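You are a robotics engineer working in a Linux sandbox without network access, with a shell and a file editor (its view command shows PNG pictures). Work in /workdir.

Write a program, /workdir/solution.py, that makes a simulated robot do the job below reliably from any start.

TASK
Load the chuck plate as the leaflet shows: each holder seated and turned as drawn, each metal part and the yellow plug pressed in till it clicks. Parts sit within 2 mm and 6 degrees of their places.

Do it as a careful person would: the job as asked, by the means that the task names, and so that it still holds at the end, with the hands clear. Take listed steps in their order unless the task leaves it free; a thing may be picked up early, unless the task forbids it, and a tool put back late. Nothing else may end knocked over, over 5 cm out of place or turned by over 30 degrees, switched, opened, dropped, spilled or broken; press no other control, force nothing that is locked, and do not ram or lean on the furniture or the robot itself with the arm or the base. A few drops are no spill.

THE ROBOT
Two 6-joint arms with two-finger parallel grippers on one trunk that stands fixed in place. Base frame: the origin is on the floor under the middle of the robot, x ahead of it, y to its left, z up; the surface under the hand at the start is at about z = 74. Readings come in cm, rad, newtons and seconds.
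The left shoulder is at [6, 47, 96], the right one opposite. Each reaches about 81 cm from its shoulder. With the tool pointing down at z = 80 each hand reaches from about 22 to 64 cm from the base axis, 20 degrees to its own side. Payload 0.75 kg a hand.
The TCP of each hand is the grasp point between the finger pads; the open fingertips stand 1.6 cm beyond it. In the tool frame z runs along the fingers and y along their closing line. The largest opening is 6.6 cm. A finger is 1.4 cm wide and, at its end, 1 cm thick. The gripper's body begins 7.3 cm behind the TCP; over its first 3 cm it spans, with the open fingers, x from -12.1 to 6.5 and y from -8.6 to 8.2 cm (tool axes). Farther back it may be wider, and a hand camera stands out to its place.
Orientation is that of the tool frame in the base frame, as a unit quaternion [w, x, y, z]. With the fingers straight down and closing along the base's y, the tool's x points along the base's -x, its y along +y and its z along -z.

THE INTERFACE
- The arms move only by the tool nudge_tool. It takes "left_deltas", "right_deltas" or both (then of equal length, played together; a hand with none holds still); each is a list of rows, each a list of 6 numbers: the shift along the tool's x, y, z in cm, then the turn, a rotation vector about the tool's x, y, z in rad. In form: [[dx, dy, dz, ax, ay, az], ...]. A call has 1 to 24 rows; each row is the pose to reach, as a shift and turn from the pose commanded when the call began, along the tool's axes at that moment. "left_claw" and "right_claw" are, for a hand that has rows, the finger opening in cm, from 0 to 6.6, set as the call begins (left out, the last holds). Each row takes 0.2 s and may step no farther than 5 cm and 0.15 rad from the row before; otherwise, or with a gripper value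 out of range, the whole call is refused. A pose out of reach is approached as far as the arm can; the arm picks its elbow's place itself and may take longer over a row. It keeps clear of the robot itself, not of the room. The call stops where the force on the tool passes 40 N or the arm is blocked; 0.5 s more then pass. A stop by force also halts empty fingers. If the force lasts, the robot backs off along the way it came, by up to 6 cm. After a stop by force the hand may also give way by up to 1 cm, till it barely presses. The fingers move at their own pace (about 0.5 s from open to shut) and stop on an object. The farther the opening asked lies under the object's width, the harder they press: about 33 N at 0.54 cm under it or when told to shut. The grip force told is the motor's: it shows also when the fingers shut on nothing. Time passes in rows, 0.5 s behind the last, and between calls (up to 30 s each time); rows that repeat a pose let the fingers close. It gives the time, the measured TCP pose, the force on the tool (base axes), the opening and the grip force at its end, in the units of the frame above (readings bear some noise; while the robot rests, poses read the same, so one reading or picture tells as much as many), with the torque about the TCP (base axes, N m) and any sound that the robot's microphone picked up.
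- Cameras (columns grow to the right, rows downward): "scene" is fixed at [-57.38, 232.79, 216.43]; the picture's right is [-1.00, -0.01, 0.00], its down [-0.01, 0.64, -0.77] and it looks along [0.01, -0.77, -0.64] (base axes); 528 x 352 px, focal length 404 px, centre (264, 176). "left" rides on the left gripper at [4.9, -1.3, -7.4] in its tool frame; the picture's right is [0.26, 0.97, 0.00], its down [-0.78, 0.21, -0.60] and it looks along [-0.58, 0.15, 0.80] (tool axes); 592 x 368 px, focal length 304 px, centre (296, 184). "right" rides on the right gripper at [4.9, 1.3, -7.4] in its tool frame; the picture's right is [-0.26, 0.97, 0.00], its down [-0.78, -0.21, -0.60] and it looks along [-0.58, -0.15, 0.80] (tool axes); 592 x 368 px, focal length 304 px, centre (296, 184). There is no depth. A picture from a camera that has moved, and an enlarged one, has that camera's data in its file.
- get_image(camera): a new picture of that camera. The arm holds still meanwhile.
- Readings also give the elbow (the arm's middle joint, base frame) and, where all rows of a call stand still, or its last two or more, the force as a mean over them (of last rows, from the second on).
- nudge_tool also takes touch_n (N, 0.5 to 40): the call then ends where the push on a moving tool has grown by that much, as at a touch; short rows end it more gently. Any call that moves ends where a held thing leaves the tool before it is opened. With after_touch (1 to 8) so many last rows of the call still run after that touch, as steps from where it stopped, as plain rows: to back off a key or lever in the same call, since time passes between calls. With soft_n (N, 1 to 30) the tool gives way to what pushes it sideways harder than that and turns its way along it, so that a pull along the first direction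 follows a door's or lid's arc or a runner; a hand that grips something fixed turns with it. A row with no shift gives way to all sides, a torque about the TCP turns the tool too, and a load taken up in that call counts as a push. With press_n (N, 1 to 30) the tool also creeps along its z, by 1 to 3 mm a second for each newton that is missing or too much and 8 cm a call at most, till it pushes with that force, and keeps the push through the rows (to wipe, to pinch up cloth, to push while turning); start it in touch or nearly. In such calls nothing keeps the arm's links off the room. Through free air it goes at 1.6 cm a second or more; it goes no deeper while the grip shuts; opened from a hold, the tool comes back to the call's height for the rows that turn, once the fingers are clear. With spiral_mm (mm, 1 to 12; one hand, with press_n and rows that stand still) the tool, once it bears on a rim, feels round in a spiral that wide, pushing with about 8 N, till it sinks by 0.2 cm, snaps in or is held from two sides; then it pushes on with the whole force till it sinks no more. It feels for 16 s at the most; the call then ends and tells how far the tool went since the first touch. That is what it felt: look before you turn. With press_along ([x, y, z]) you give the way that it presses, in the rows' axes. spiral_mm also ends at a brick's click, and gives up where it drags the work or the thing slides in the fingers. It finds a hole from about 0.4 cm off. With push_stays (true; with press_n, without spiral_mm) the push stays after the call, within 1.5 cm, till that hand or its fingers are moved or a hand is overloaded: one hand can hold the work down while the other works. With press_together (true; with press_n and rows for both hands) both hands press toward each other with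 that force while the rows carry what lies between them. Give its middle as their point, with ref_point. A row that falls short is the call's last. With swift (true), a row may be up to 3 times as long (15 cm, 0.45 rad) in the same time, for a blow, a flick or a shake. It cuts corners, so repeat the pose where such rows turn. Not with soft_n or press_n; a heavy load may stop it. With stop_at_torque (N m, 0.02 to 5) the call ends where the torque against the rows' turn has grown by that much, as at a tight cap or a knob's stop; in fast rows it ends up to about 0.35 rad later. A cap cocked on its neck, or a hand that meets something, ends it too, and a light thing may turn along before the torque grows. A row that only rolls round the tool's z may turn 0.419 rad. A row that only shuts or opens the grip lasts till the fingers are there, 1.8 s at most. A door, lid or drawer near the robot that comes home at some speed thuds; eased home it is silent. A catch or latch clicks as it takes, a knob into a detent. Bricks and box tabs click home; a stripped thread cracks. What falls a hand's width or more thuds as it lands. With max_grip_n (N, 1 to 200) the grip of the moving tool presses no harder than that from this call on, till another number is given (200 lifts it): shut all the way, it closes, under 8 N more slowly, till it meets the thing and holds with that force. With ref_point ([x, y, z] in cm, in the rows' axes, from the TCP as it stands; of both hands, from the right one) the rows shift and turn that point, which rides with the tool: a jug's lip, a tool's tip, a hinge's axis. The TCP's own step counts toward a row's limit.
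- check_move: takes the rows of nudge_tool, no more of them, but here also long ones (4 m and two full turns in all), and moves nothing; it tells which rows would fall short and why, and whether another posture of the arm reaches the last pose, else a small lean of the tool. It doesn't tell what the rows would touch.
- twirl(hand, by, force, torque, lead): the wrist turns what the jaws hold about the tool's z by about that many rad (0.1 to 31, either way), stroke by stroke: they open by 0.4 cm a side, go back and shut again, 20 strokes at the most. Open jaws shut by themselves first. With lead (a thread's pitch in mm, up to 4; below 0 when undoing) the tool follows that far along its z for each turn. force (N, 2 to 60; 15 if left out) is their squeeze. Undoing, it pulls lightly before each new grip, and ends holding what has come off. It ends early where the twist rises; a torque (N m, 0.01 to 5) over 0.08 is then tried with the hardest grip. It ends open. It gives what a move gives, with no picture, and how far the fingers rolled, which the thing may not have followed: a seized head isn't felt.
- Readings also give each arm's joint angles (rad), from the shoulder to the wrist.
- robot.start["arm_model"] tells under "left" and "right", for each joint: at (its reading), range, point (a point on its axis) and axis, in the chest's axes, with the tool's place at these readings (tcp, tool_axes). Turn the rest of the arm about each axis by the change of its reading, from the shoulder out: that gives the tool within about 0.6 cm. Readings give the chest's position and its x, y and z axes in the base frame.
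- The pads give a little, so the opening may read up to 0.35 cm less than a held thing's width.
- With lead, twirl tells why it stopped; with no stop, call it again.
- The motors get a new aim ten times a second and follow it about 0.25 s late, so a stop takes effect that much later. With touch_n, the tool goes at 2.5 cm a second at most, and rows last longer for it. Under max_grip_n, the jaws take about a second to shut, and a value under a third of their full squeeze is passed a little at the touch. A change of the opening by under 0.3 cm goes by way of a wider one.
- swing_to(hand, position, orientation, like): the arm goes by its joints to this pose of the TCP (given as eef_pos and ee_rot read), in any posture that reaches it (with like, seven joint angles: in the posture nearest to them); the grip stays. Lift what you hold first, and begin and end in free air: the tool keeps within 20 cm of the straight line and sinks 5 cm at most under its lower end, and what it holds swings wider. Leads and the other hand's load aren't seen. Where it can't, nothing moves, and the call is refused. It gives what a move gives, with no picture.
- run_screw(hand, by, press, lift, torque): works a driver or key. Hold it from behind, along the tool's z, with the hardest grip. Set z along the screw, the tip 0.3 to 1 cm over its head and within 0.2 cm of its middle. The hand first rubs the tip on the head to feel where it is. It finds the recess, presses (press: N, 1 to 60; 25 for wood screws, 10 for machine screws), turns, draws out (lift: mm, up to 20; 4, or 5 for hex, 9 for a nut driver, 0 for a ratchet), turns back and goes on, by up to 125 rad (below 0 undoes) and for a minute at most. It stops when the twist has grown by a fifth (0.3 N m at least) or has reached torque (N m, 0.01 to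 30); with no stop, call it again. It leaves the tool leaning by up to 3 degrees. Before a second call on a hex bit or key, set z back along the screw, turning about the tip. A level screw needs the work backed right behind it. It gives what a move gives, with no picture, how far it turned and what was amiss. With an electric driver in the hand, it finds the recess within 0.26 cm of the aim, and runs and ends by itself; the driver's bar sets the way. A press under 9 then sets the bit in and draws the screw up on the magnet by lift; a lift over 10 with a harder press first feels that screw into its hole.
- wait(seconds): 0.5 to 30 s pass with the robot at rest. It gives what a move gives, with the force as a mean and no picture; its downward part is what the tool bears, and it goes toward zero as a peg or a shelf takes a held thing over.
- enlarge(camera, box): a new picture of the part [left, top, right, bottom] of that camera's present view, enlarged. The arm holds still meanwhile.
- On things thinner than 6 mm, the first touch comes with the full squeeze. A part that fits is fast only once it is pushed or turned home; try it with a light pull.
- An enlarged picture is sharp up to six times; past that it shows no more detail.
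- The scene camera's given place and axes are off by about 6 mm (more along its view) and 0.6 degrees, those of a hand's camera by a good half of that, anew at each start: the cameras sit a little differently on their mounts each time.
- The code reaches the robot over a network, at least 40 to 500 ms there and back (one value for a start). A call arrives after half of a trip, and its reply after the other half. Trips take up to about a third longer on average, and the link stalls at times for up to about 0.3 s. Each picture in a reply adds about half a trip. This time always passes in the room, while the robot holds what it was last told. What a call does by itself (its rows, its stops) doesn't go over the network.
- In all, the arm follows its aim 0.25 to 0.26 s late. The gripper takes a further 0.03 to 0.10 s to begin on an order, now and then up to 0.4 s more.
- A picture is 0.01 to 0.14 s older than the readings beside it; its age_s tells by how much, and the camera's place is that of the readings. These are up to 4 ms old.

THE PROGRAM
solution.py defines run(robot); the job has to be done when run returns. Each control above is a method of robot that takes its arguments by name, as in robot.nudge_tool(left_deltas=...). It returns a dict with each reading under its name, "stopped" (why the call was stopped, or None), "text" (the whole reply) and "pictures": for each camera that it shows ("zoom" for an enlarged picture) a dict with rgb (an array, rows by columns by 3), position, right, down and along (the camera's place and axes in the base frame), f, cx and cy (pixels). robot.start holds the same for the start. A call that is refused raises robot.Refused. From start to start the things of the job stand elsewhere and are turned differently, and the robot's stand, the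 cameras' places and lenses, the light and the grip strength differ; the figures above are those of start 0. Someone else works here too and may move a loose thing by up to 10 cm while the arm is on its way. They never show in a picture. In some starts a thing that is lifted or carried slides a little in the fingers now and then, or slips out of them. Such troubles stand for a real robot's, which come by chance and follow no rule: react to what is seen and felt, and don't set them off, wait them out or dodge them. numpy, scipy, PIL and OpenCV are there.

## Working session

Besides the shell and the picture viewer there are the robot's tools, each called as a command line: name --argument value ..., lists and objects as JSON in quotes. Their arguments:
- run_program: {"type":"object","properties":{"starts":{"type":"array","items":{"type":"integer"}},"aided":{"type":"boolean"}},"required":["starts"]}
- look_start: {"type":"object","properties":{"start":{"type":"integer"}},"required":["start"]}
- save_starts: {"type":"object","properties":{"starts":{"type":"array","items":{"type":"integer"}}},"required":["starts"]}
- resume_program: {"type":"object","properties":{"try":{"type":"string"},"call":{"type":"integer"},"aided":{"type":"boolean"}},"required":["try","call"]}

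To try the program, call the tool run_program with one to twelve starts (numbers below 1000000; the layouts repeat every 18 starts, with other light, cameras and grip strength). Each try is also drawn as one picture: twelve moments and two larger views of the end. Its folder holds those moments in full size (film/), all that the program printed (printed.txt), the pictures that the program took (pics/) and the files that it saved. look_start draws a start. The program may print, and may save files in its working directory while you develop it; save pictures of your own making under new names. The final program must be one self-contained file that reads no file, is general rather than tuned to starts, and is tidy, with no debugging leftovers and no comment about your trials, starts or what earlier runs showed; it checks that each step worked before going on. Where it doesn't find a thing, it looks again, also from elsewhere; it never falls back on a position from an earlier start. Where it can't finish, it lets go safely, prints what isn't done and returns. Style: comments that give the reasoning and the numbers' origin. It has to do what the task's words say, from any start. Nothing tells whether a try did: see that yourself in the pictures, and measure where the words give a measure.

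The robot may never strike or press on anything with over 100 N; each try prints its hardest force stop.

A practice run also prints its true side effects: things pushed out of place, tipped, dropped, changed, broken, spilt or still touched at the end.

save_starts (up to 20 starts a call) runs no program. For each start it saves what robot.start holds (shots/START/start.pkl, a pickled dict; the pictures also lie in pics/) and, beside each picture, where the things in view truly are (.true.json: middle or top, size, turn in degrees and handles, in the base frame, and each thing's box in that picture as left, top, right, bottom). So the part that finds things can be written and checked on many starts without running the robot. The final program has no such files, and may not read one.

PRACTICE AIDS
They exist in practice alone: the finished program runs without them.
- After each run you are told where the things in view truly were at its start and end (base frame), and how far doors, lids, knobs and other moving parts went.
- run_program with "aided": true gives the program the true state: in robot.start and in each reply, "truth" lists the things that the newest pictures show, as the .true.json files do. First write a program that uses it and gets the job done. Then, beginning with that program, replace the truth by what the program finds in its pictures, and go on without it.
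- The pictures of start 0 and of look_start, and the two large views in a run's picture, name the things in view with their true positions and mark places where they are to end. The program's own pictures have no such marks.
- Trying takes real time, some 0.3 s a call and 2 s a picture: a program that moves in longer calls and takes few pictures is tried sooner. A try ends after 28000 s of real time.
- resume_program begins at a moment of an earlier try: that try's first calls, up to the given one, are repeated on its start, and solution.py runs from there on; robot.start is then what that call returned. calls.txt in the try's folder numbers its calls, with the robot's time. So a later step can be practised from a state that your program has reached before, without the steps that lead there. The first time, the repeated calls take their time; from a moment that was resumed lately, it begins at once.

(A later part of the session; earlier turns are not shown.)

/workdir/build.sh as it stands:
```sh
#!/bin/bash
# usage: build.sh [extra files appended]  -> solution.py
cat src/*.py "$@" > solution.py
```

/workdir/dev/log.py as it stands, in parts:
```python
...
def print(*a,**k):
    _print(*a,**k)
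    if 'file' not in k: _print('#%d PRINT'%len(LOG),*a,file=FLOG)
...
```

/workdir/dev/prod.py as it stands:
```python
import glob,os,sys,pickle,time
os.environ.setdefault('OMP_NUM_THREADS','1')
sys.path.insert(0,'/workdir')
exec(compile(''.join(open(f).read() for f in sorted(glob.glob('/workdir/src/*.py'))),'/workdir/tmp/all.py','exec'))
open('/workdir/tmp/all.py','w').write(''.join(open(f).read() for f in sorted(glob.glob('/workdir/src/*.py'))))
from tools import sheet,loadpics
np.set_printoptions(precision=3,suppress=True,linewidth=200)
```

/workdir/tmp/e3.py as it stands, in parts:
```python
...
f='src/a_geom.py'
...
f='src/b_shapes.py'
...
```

View /workdir/tmp/s.png

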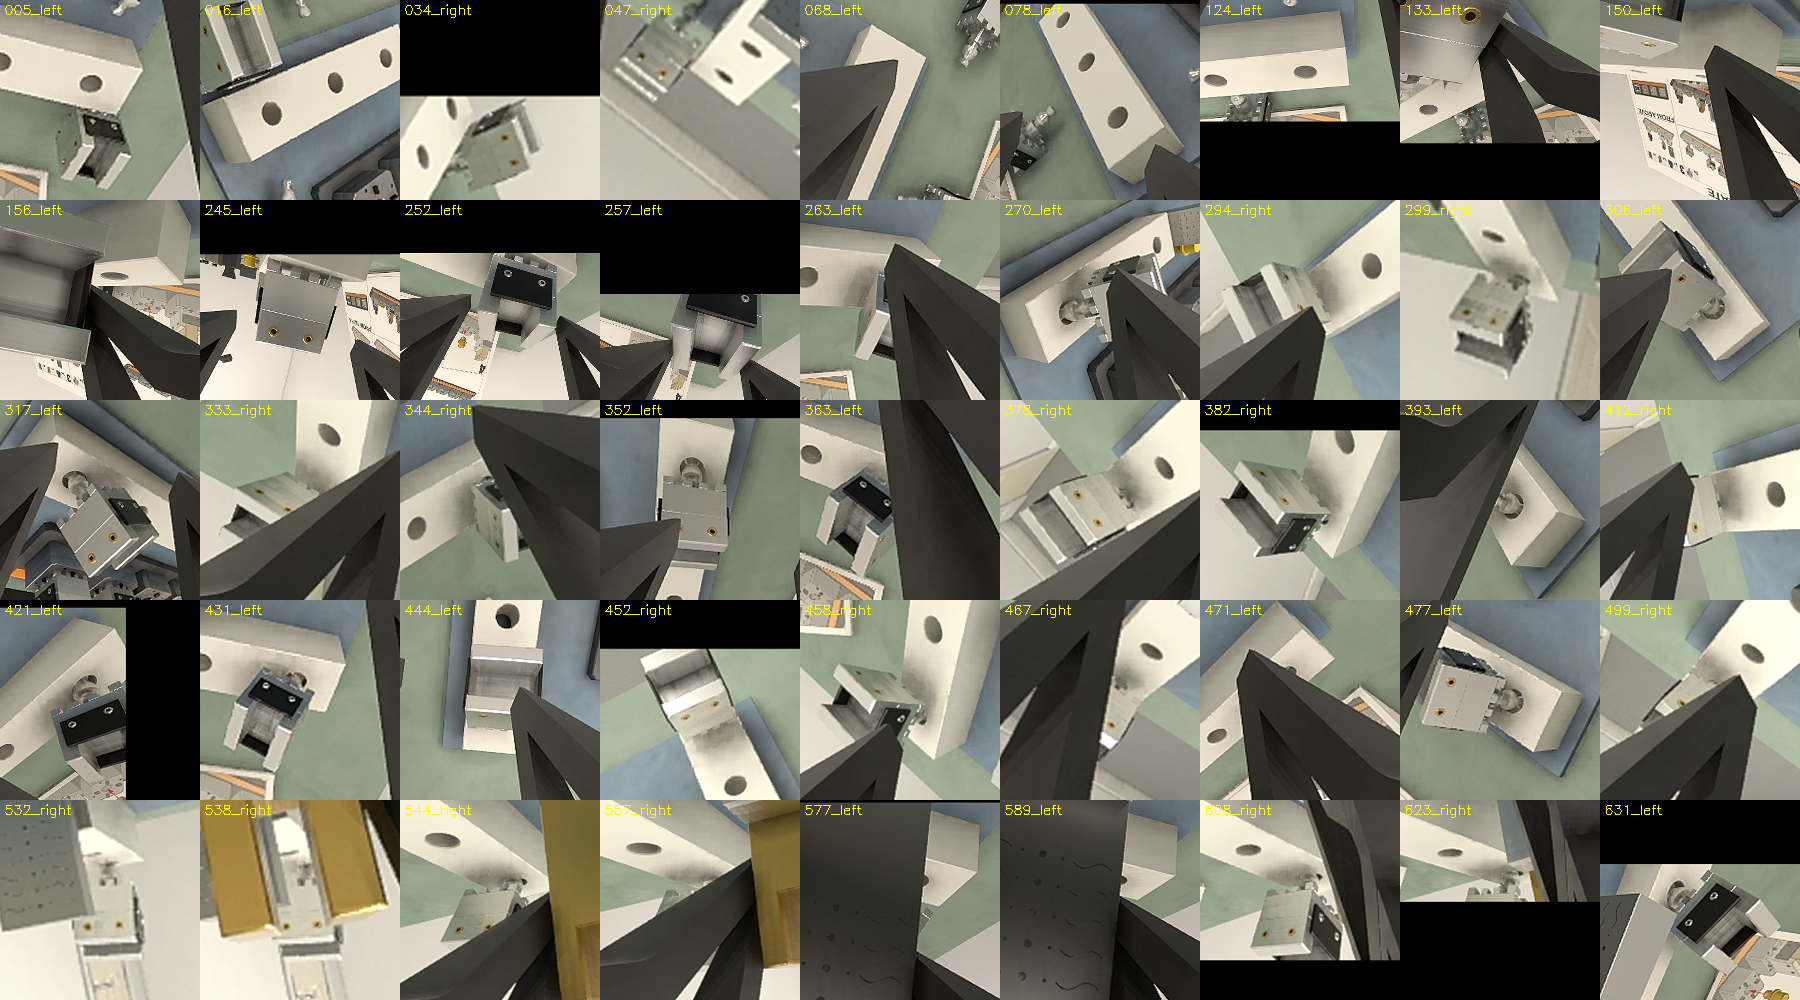

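```bash
cd /workdir; ls runs/045_start126 runs/045_start126/film; wc -l runs/045_start126/calls.txt; head -5 runs/045_start126/calls.txt | cut -c1-300; cat dev/rp.py; cat dev/log.py
```

```text
runs/045_start126:
calls.txt
film
film.png
pics
printed.txt
solution.py

runs/045_start126/film:
00_0s.png
01_56s.png
02_115s.png
03_212s.png
04_300s.png
05_416s.png
06_657s.png
07_925s.png
08_1239s.png
09_1485s.png
10_1737s.png
11_2020s.png
581 runs/045_start126/calls.txt
1 4.4 s nudge_tool
2 8.8 s nudge_tool
3 13.2 s nudge_tool
4 13.6 s get_image
5 21.0 s nudge_tool
# replay the survey of a run from its saved pictures: rp.py RUNDIR COUNT [seed]
exec(open('dev/prod.py').read())
import json,types
def replay(run,count,seed=0,quiet=False):
    global RANDOM
    RANDOM=np.random.default_rng(seed)
    n=run.split('start')[-1]; start=pickle.load(open(f'shots/{n}/start.pkl','rb'))
    robot=types.SimpleNamespace(start=start); job=Job(robot); cell=job.cell
    fs=[f for f in sorted(glob.glob(run+'/pics/*.json')) if '/000_' not in f and ('left' in f[-12:] or 'right' in f[-12:])][:count]
    shots=[]
    for k,f in enumerate(fs):
        d=json.load(open(f)); d['rgb']=cv2.imread(f[:-5]+'.png')[:,:,::-1].copy(); arm=cell.arms['right' in f[-12:]]
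        T=camera_pose(d)@inverse(arm.seat); x,y,z,w=Rotation.from_matrix(T[:3,:3]).as_quat()
        arm.note({arm.side+'_gripper_width':6.6,arm.side+'_eef_pos':T[:3,3],arm.side+'_ee_rot':[w,x,y,z]})
        cell.other(arm).q=PARKED
        cell.shoot=lambda arm:Shot(arm,d,cell.other(arm)); cell.travel=lambda *a,**k:None
        if k==0: s=cell.find_board(); ok=True; e=s.pose
        else:
            s=cell.shoot(arm); e=s.pose; ok=cell.locate(s); ok and cell.teach(arm,s)
        b=cell.board; st=step_between(e,s.pose); s.ok=ok; s.name=f.split('/')[-1][:-5]
        if not quiet: print(s.name,ok,'%.2f %.0f'%(b.found/b.seen,b.seen),st[:3].round(2),(st[3:]/DEG).round(1),'base',inverse(arm.base)[:3,3].round(1),'off',(arm.errors[arm.OFFSET]/DEG).round(1))
        shots.append(s)
    return job,shots
if __name__=='__main__' and 'rp.py' in sys.argv[0]:
    job,shots=replay(sys.argv[1],int(sys.argv[2]),int(sys.argv[3]) if len(sys.argv)>3 else 0); cell=job.cell
    t=time.time(); cell.leaflet=Search(shots,cell.standing()).leaflet(leaflet_shape()); print('leaflet',cell.leaflet and cell.leaflet.pose[:3,3])
    F=Search(shots,cell.standing()).things(job.missing(),grid(np.arange(*FIELD_X),np.arange(*FIELD_Y),[0])); cell.things+=F
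    for b in F: print(b.kind.name,b.pose[:3,3].round(1),b.pose[2,2].round(2),'m %.2f r %.2f'%(b.merit,b.found/b.seen))
    print(time.time()-t); cell.surveyed=True; p=job.next_plan(True); print(p and p.cost)


import pickle, time, os
LOG=[]; FLOG=open('trace.txt','w',buffering=1); ST=dict(site=None,shot=None)
np.set_printoptions(precision=2,suppress=True,linewidth=200)
def fmt(a):
    if isinstance(a,np.ndarray) and a.shape==(6,): return '[%.2f %.2f %.2f|%.1f %.1f %.1f]'%(*a[:3],*(a[3:]/DEG))
    if isinstance(a,(float,np.floating)): return '%.2f'%a
    return str(a)
def NOTE(*a): print('#%d'%len(LOG),*map(fmt,a),file=FLOG)
class Tap:
    """wraps the robot, logging everything"""
    def __init__(s,robot,start=None): s.r=robot; s.start=start or robot.start; s.Refused=robot.Refused
    def __getattr__(s,name):
        f=getattr(s.r,name)
        def g(**k):
            r=f(**k); LOG.append(name); s.last=r
            if name=='nudge_tool':
                other=[l for l in r['text'].split('\n') if not l.startswith(('left_','right_','chest','clock','left joints','right joints','stops so far'))]
                if other: NOTE('  TEXT',' '.join(other)[:400])
            return r
        return g
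def SAW(tag,shot,bodies):
    for n,p in enumerate(shot.pictures):
        im=np.ascontiguousarray((255*(p.rgb[:,:,::-1]/255.)**0.8).astype(np.uint8)); keep=shot.fingers; shot.fingers=keep[:2]
        for b,c in zip(bodies,itertools.cycle([(0,0,255),(0,255,0),(255,0,255),(255,255,0),(0,255,255),(255,128,0)])):
            some=shot.edges(b,screens_of([o for o in bodies if o is not b]))
            for u,v in p.project(carry(inverse(shot.pose)@b.pose,b.shape.points[some])):
                if 0<=u<im.shape[1]-1 and 0<=v<im.shape[0]-1: im[int(v+.5),int(u+.5)]=c
        shot.fingers=keep; cv2.imwrite('v%03d_%s%d.jpg'%(len(LOG),tag,n),cv2.rotate(im,cv2.ROTATE_180),[cv2.IMWRITE_JPEG_QUALITY,92])
def descr(p):
    th=p.thing; at=th.pose; out=[]
    for a,G,w,use,to,last in p.legs:
        l=[np.arccos(-(T@G)[2,2])/DEG for T in (at,to)]; q=[a.posture_for(T@G) for T in (at,to)]; b=[burden(x,th.kind.weight*(use!=DRAG)) for x in q]; at=to
        mk='' if use==REGULAR else ' %s%s'%(['','MK','DRAG','HELD'][int(use)],drawn_back(G,-PAD)[:3,3].round(1))
        out.append('%s%.1f%s %.0f>%.0f b%.2f>%.2f e%.2f>%.2f@%.0f,%.0f%s'%(a.side[0],w,mk,*l,*b,q[0][2],q[1][2],*to[:2,3],'' if last else 'U' if to[2,2]>.9 else 'L'))
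    return '%s %.1f [%s]'%(th.kind.name[-4:],p.cost,'; '.join(out))
def PLANNED(p): NOTE('PLAN',descr(p))
def CHECKPOINT(job):
    NOTE('CHECKPOINT','cpu %.0f'%time.process_time()); cell=job.cell; ix=lambda b:None if b is None else cell.things.index(b); G=GOALS
    pickle.dump(dict(start=cell.robot.start,calls=len(LOG),arms=[({k:v for k,v in a.__dict__.items() if k not in('robot','load')},ix(a.load)) for a in cell.arms],leaflet=cell.leaflet and cell.leaflet.pose,things=[(b.kind.name,b.pose) for b in cell.things],reached=[G.index(k) for k in job.reached],banned=[(cell.arms.index(a),T) for a,T in job.banned]),open(f'cp_{len(LOG)}.pkl','wb'))
def restore(robot,path):
    D=pickle.load(open(path,'rb')); job=Job(Tap(robot,D['start'])); cell=job.cell; KN={k.name:k for k in KINDS}; LOG.extend([None]*D['calls'])
    cell.things=[Body(KN[n].shape,p,KN[n]) for n,p in D['things']]; cell.leaflet=Body(leaflet_shape(),D['leaflet']); cell.surveyed=True
    for a,(d,l) in zip(cell.arms,D['arms']): a.__dict__.update(d); a.load=None if l is None else cell.things[l]
    job.reached={GOALS[k] for k in D['reached']}; job.banned=[(cell.arms[k],T) for k,T in D.get('banned',[])]; job.note_fitted()
    return job
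def wrap(cls,name):
    def deco(w):
        f=getattr(cls,name); setattr(cls,name,lambda *a,**k:w(f,*a,**k))
    return deco
@wrap(Arm,'nudge')
def _(f,arm,postures,rest=0,claw=None,push=None):
    r=f(arm,postures,rest,claw,push)
    NOTE('   mv',arm.side[0],len(postures),'t%.0f'%r['clock'],'q',arm.q[[1,2,4]],'off',step_between(arm.tool_at(arm.aim),arm.tool),'F',(about(EZ,-arm.q[0])@r[arm.side+'_contact_force']).round(0),'b%.2f'%burden(arm.q,arm.weight),'w',arm.opening,'' if push is None else push)
    return r
@wrap(Job,'carry_to')
def _(f,job,arm,*a,**k):
    f(job,arm,*a,**k)
    if 'push' in k: NOTE('sink','%.0f'%-k['push'][2],step_between(ST['site'],arm.tool@arm.in_hand))
@wrap(Job,'place')
def _(f,job,arm,leg):
    ST['site']=leg.site; th=arm.load; r=f(job,arm,leg); NOTE('placed',r,step_between(leg.site,th.pose)); return r
@wrap(Job,'line_up')
def _(f,job,arm,leg,h):
    f(job,arm,leg,h); tip=pose(-arm.load.kind.foot*EZ); NOTE('hover err',step_between(raised(leg.site,h)@tip,arm.load.pose@tip))
@wrap(Job,'lower')
def _(f,job,arm,tool):
    f(job,arm,tool); NOTE('laid',(arm.tool-tool)[2,3])
@wrap(Job,'release')
def _(f,job,arm,th):
    f(job,arm,th); NOTE('RESTS',th.pose[:3,3],th.pose[2,:3])
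@wrap(Job,'sight')
def _(f,job,arm,th):
    try: return f(job,arm,th)
    finally: SAW('sight',ST['shot'],job.cell.standing())
@wrap(Job,'carry_out')
def _(f,job,plan):
    PLANNED(plan); f(job,plan); CHECKPOINT(job)
@wrap(Job,'take_stock')
def _(f,job,*a):
    f(job,*a); NOTE('STOCK',[(b.kind.name[-4:],*b.pose[:3,3].round(1).tolist(),round(float(b.pose[2,2]),2)) for b in job.loose()],'missing',[k.name for k in job.missing()]); CHECKPOINT(job)
@wrap(Plan,'__init__')
def _(f,p,*a,**k):
    f(p,*a,**k)
    if p.carrier: PLANNED(p)
@wrap(Cell,'look')
def _(f,cell,arm,*a):
    s=ST['shot']=f(cell,arm,*a)
    if arm.load: SAW('load',s,[arm.load]+cell.standing())
    return s
@wrap(Cell,'route')
def _(f,cell,arm,goal):
    r=f(cell,arm,goal); NOTE('route',arm.side,len(r)); return r
@wrap(Cell,'count_chucks')
def _(f,cell,shot):
    e=shot.pose; r=f(cell,shot); NOTE('CHUCKS',r,step_between(e,shot.pose)); return r
@wrap(Job,'work')
def _(f,job,*a):
    NOTE('WORK',*a); f(job,*a)
@wrap(Cell,'shoot')
def _(f,cell,arm):
    s=f(cell,arm); s.side=arm.side; return s
@wrap(Cell,'locate')
def _(f,cell,shot,**k):
    e=shot.pose; r=f(cell,shot,**k); b=cell.board
    NOTE('reg' if r else 'UNREG',shot.side,getattr(b,'found',0)/getattr(b,'seen',1),getattr(b,'seen',0.),step_between(e,shot.pose)); return r
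@wrap(Cell,'refit')
def _(f,cell,b,*a,**k):
    e=b.pose; r=f(cell,b,*a,**k); NOTE('refit',b.kind.name,r,b.found/b.seen,b.seen,step_between(e,b.pose)); return r
_print=print
def print(*a,**k):
    _print(*a,**k)
    if 'file' not in k: _print('#%d PRINT'%len(LOG),*a,file=FLOG)
RESUME=None
_run=run
def run(robot):
    try:
        if not RESUME: return _run(Tap(robot))
        job=restore(robot,RESUME); job.cell.find_board=lambda:None; ts=job.take_stock
        job.take_stock=lambda shots=():None if shots else ts()
        job.work(True); job.finish()
    finally:
        import resource; NOTE('END cpu %.0f'%time.process_time(),'MB',resource.getrusage(resource.RUSAGE_SELF).ru_maxrss//1024)
_slit_marks=slit_marks
def slit_marks(shot,at,screens):
    r=_slit_marks(shot,at,screens); ST.setdefault('marks',{})[shot]=r; return r
@wrap(Job,'tell_ends')
def _(f,job,block,shots):
    ST['marks']={}; n=len(LOG); z=block.pose[2,2]; f(job,block,shots); NOTE('SLITS',sum(ST['marks'].values())*1e4,'calls',len(LOG)-n,'z %.1f>%.1f'%(z,block.pose[2,2]))
```

```bash
cd /workdir; cat sh.py; ls runs/045_start126/pics | grep png | awk -F_ '$1>=130 && $1<=275' | tr '\n' ' '; python sh.py runs/045_start126 '2[0-6]*left.png'; ls shots | tr '\n' ' '
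```

```text
import sys,cv2,glob
from tools import sheet
fs=[f for a in sys.argv[2:] for f in sorted(glob.glob('runs/%s/%s'%(sys.argv[1],a)))]
sheet([cv2.imread(f) for f in fs],'tmp/s.png',2 if len(fs)<=4 else 3,1.3 if len(fs)<=4 else 0.85,[f.split('/')[-1] for f in fs])
131_left.png 133_left.png 146_left.png 150_left.png 152_left.png 156_left.png 163_left.png 165_left.png 167_left.png 169_left.png 184_left.png 189_left.png 193_left.png 195_left.png 206_left.png 208_left.png 210_left.png 215_left.png 220_left.png 222_left.png 224_left.png 240_left.png 245_left.png 250_left.png 252_left.png 257_left.png 261_left.png 263_left.png 264_zoom.png 267_left.png 270_left.png 272_left.png 0 1 10 11 111 12 13 14 15 16 17 2 3 4 5 6 7 8 9 Traceback (most recent call last):
  File "/workdir/sh.py", line 4, in <module>
    sheet([cv2.imread(f) for f in fs],'tmp/s.png',2 if len(fs)<=4 else 3,1.3 if len(fs)<=4 else 0.85,[f.split('/')[-1] for f in fs])
    ~~~~~^^^^^^^^^^^^^^^^^^^^^^^^^^^^^^^^^^^^^^^^^^^^^^^^^^^^^^^^^^^^^^^^^^^^^^^^^^^^^^^^^^^^^^^^^^^^^^^^^^^^^^^^^^^^^^^^^^^^^^^^^^^
  File "/workdir/tools.py", line 5, in sheet
    h=max(i.shape[0] for i in ims); w=max(i.shape[1] for i in ims)
ValueError: max() iterable argument is empty
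```

save_starts --starts '[126,131]'

```text
shots/126: start.pkl, pics/000_scene.true.json, pics/000_right.true.json, pics/000_left.true.json
shots/131: start.pkl, pics/000_scene.true.json, pics/000_right.true.json, pics/000_left.true.json
```

```bash
cd /workdir; python sh.py 045_start126 'pics/1[4-9]*left.png' 'pics/2[0-5]*left.png'
```

```text
(no output)
```

View /workdir/tmp/s.png

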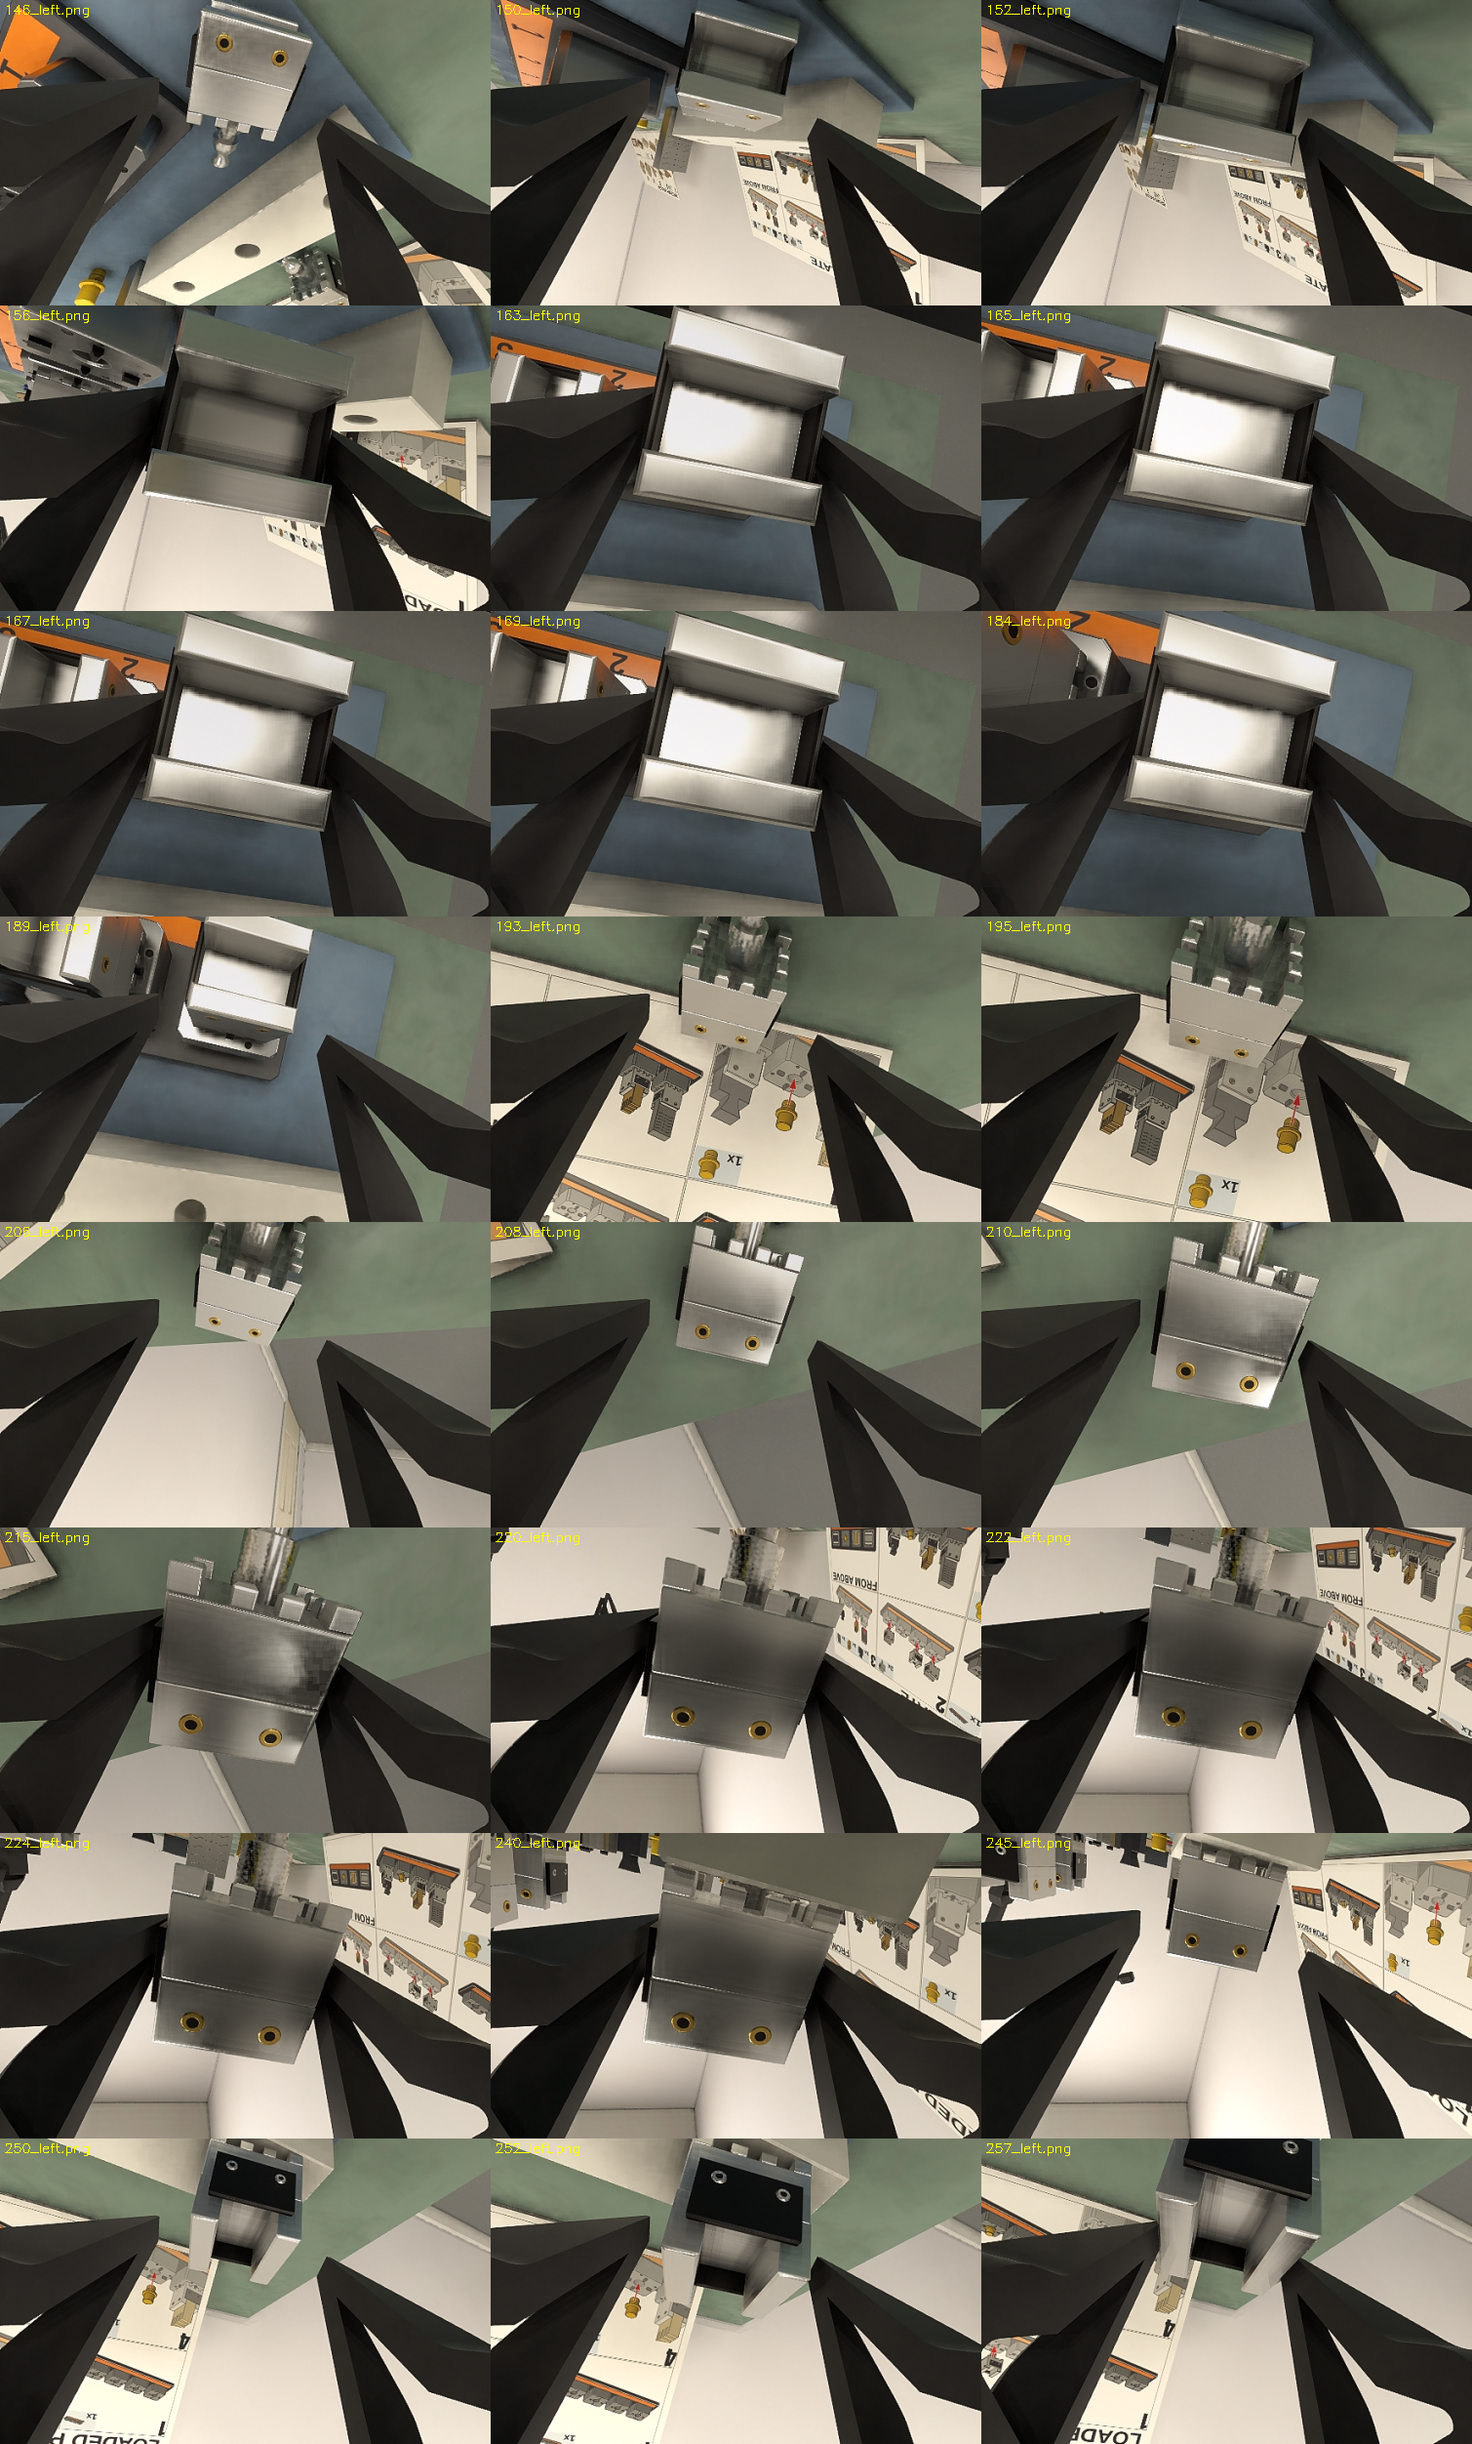

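```bash
cd /workdir; cat runs/045_start126/pics/257_left.json | head -30; grep -n "get_image\|enlarge" runs/045_start126/calls.txt | sed -n 60,85p; sed -n 340,356p runs/045_start131/calls.txt; ./build.sh dev/log.py
```

```text
{"position": [43.21, 25.04, 93.29], "right": [-0.3334, 0.9373, -0.1021], "down": [0.3502, 0.2237, 0.9096], "along": [0.8754, 0.2674, -0.4028], "f": 304.0, "cx": 296.0, "cy": 184.0, "age_s": 0.04}230:230 649.7 s get_image
232:232 657.0 s get_image
234:234 688.8 s get_image
237:237 698.4 s get_image
239:239 706.8 s get_image
241:241 714.2 s get_image
243:243 722.3 s get_image
245:245 729.9 s get_image
249:249 744.2 s get_image
251:251 752.6 s get_image
254:254 766.5 s get_image
256:256 774.7 s get_image
258:258 783.1 s get_image
260:260 792.4 s get_image
264:264 837.9 s get_image
266:266 845.9 s get_image
269:269 858.7 s get_image
272:272 871.8 s get_image
274:274 880.4 s get_image
276:276 889.7 s get_image
280:280 908.1 s get_image
282:282 915.6 s get_image
285:285 929.3 s get_image
287:287 939.1 s get_image
289:289 950.2 s get_image
291:291 959.3 s get_image
340 792.0 s nudge_tool
341 792.1 s get_image
342 793.4 s nudge_tool
343 794.8 s nudge_tool
344 798.1 s nudge_tool
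345 798.2 s get_image
346 803.4 s nudge_tool
347 807.4 s nudge_tool
348 809.7 s nudge_tool
349 809.9 s get_image
350 813.7 s nudge_tool
351 813.8 s get_image
352 819.0 s nudge_tool
353 819.3 s get_image
354 819.5 s enlarge
355 824.9 s nudge_tool
356 829.5 s nudge_tool
```

```bash
cd /workdir; python - <<'E'
import glob
for run in ('045_start126','045_start131'):
    calls=[l.split() for l in open(f'runs/{run}/calls.txt')]
    g=[c[0] for c in calls if c[3] in('get_image','enlarge')]
    p=sorted(f.split('/')[-1][:-4] for f in glob.glob(f'runs/{run}/pics/*.png') if '/000' not in f)
    print(len(g),len(p)); print([(a,b) for a,b in zip(g,p) if (240<int(b[:3])<280 if '126' in run else 380<int(b[:3])<400)])
E
```

```text
176 176
[('209', '245_left'), ('214', '250_left'), ('216', '252_left'), ('220', '257_left'), ('224', '261_left'), ('226', '263_left'), ('227', '264_zoom'), ('230', '267_left'), ('232', '270_left'), ('234', '272_left'), ('237', '276_left'), ('239', '278_left')]
116 116
[('341', '383_right'), ('345', '387_right'), ('349', '392_right'), ('351', '394_right'), ('353', '396_right'), ('354', '397_zoom')]
```

resume_program --try "045_start131" --call 351

```text
start 131: the program crashed; ended at 811 s after 0 calls; force stops 1, the hardest at 40 N; side effects: none; picture: runs/047_start131/film.png
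truly, at the start (base frame, cm): sprung holder middle [47.3, 26.4, 79.0], turned 125.0 degrees; sprung holder middle [44.9, 5.0, 77.9], turned -55.0 degrees; sprung holder middle [59.7, 12.7, 79.0], turned -63.0 degrees; slit block middle [36.6, -44.3, 75.3], turned 0.0 degrees; brass comb middle [54.4, -6.1, 78.3], turned 108.0 degrees; dovetail punch middle [47.8, -33.0, 78.8], turned -53.0 degrees; blanking plug middle [54.9, -14.7, 77.0], turned 136.0 degrees; chuck plate middle [35.7, -5.0, 77.9], turned -90.0 degrees; chuck kit board middle [42.0, -7.0, 76.9], turned -90.0 degrees
truly, at the end (base frame, cm): sprung holder middle [36.5, 8.5, 80.8], turned -180.0 degrees; sprung holder middle [36.5, -18.5, 80.8], turned 180.0 degrees; sprung holder middle [36.6, -0.5, 80.8], turned -90.0 degrees; brass comb middle [36.5, -0.5, 86.7], turned 90.0 degrees; dovetail punch middle [36.5, -18.5, 87.2], turned 0.0 degrees; blanking plug middle [49.4, -7.1, 76.5], turned -129.0 degrees; chuck plate leaflet middle [77.8, -10.5, 87.3], turned -81.0 degrees; chuck kit board middle [42.0, -7.0, 76.9], turned -90.0 degrees; chuck plate middle [35.7, -5.0, 77.9], turned -90.0 degrees
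truly, parts that move: brown mailer lid turns from 90 (shut) to 0 (open) degrees: -0 at the start, -0 to -0 on the way, -0 at the end
Traceback (most recent call last):
  File "solution.py", line 2548, in run
    if not RESUME: return _run(Tap(robot))
                          ~~~~^^^^^^^^^^^^
  File "solution.py", line 2420, in run
    job = Job(robot)
  File "solution.py", line 2044, in __init__
    self.cell = Cell(robot)
                ~~~~^^^^^^^
  File "solution.py", line 1277, in __init__
    self.arms = [Arm(robot, side) for side in ('left', 'right')]
                 ~~~^^^^^^^^^^^^^
  File "solution.py", line 612, in __init__
    self.seat = inverse(read_pose(start, side)) @ camera_pose(start['pictures'][side])
                                                              ~~~~~~~~~~~~~~~~~^^^^^^
KeyError: 'left'
```

resume_program --try "045_start126" --call 224

```text
start 126: the program crashed; ended at 596 s after 0 calls; force stops 11, the hardest at 63 N; side effects: none; picture: runs/048_start126/film.png
truly, at the start (base frame, cm): sprung holder middle [40.0, 29.3, 77.5], turned 168.0 degrees; sprung holder middle [57.7, 29.9, 79.0], turned -93.0 degrees; sprung holder middle [63.8, 16.4, 76.5], turned -180.0 degrees; slit block middle [51.3, 1.2, 80.1], turned -91.0 degrees; brass comb middle [61.3, -20.7, 77.3], turned -55.0 degrees; dovetail punch middle [41.0, -19.0, 78.8], turned 114.0 degrees; blanking plug middle [46.7, -3.9, 77.0], turned 134.0 degrees; chuck plate middle [35.7, 5.0, 77.9], turned -90.0 degrees; chuck kit board middle [42.0, 3.0, 76.9], turned -90.0 degrees
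truly, at the end (base frame, cm): sprung holder middle [40.0, 29.3, 77.5], turned 161.0 degrees; sprung holder middle [61.4, 24.9, 76.5], turned 101.0 degrees; sprung holder middle [63.8, 16.4, 76.5], turned -180.0 degrees; slit block middle [51.3, -5.3, 76.3], turned -10.0 degrees; brass comb middle [61.3, -20.7, 77.3], turned -55.0 degrees; dovetail punch middle [41.0, -19.0, 78.8], turned 114.0 degrees; chuck plate middle [35.7, 5.0, 77.9], turned -90.0 degrees; chuck kit board middle [42.0, 3.0, 76.9], turned -90.0 degrees; blue parts case middle [34.0, -46.0, 74.8], turned -8.0 degrees; brown mailer left inner wall middle [38.1, -57.6, 74.1], turned to 0.0 degrees (shut 90.0, open 0.0); red parts case middle [48.0, -45.5, 74.8], turned 7.0 degrees; brown mailer left wall top middle [38.1, -60.7, 74.1], turned to 0.0 degrees (shut 90.0, open 0.0); brown mailer left front ear middle [30.1, -65.0, 74.1], turned to -0.0 degrees (shut 90.0, open 0.0); brown mailer left outer wall middle [38.1, -64.0, 74.1], turned to -0.0 degrees (shut 90.0, open 0.0); chuck plate leaflet middle [80.3, 10.0, 87.3], turned -88.0 degrees; brown mailer left back ear middle [46.1, -64.9, 74.1], turned to 0.0 degrees (shut 90.0, open 0.0)
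truly, parts that move: brown mailer left inner wall turns from 90 (shut) to 0 (open) degrees: 0 at the start, 0 to 0 on the way, 0 at the end; brown mailer left wall top turns from 90 (shut) to 0 (open) degrees: 0 at the start, 0 to 0 on the way, 0 at the end; brown mailer left front ear turns from 90 (shut) to 0 (open) degrees: -0 at the start, -0 to -0 on the way, -0 at the end; brown mailer left outer wall turns from 90 (shut) to 0 (open) degrees: -0 at the start, -0 to -0 on the way, -0 at the end; brown mailer left back ear turns from 90 (shut) to 0 (open) degrees: 0 at the start, 0 to 0 on the way, 0 at the end; brown mailer left lid wing turns from 90 (shut) to 0 (open) degrees: 0 at the start, 0 to 0 on the way, 0 at the end; brown mailer back wall turns from 90 (shut) to 0 (open) degrees: -0 at the start, -0 to -0 on the way, -0 at the end; brown mailer lid turns from 90 (shut) to 0 (open) degrees: -0 at the start, -0 to -0 on the way, -0 at the end
Traceback (most recent call last):
  File "solution.py", line 2548, in run
    if not RESUME: return _run(Tap(robot))
                          ~~~~^^^^^^^^^^^^
  File "solution.py", line 2420, in run
    job = Job(robot)
  File "solution.py", line 2044, in __init__
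    self.cell = Cell(robot)
                ~~~~^^^^^^^
  File "solution.py", line 1277, in __init__
    self.arms = [Arm(robot, side) for side in ('left', 'right')]
                 ~~~^^^^^^^^^^^^^
  File "solution.py", line 612, in __init__
    self.seat = inverse(read_pose(start, side)) @ camera_pose(start['pictures'][side])
                                                              ~~~~~~~~~~~~~~~~~^^^^^^
KeyError: 'right'
```

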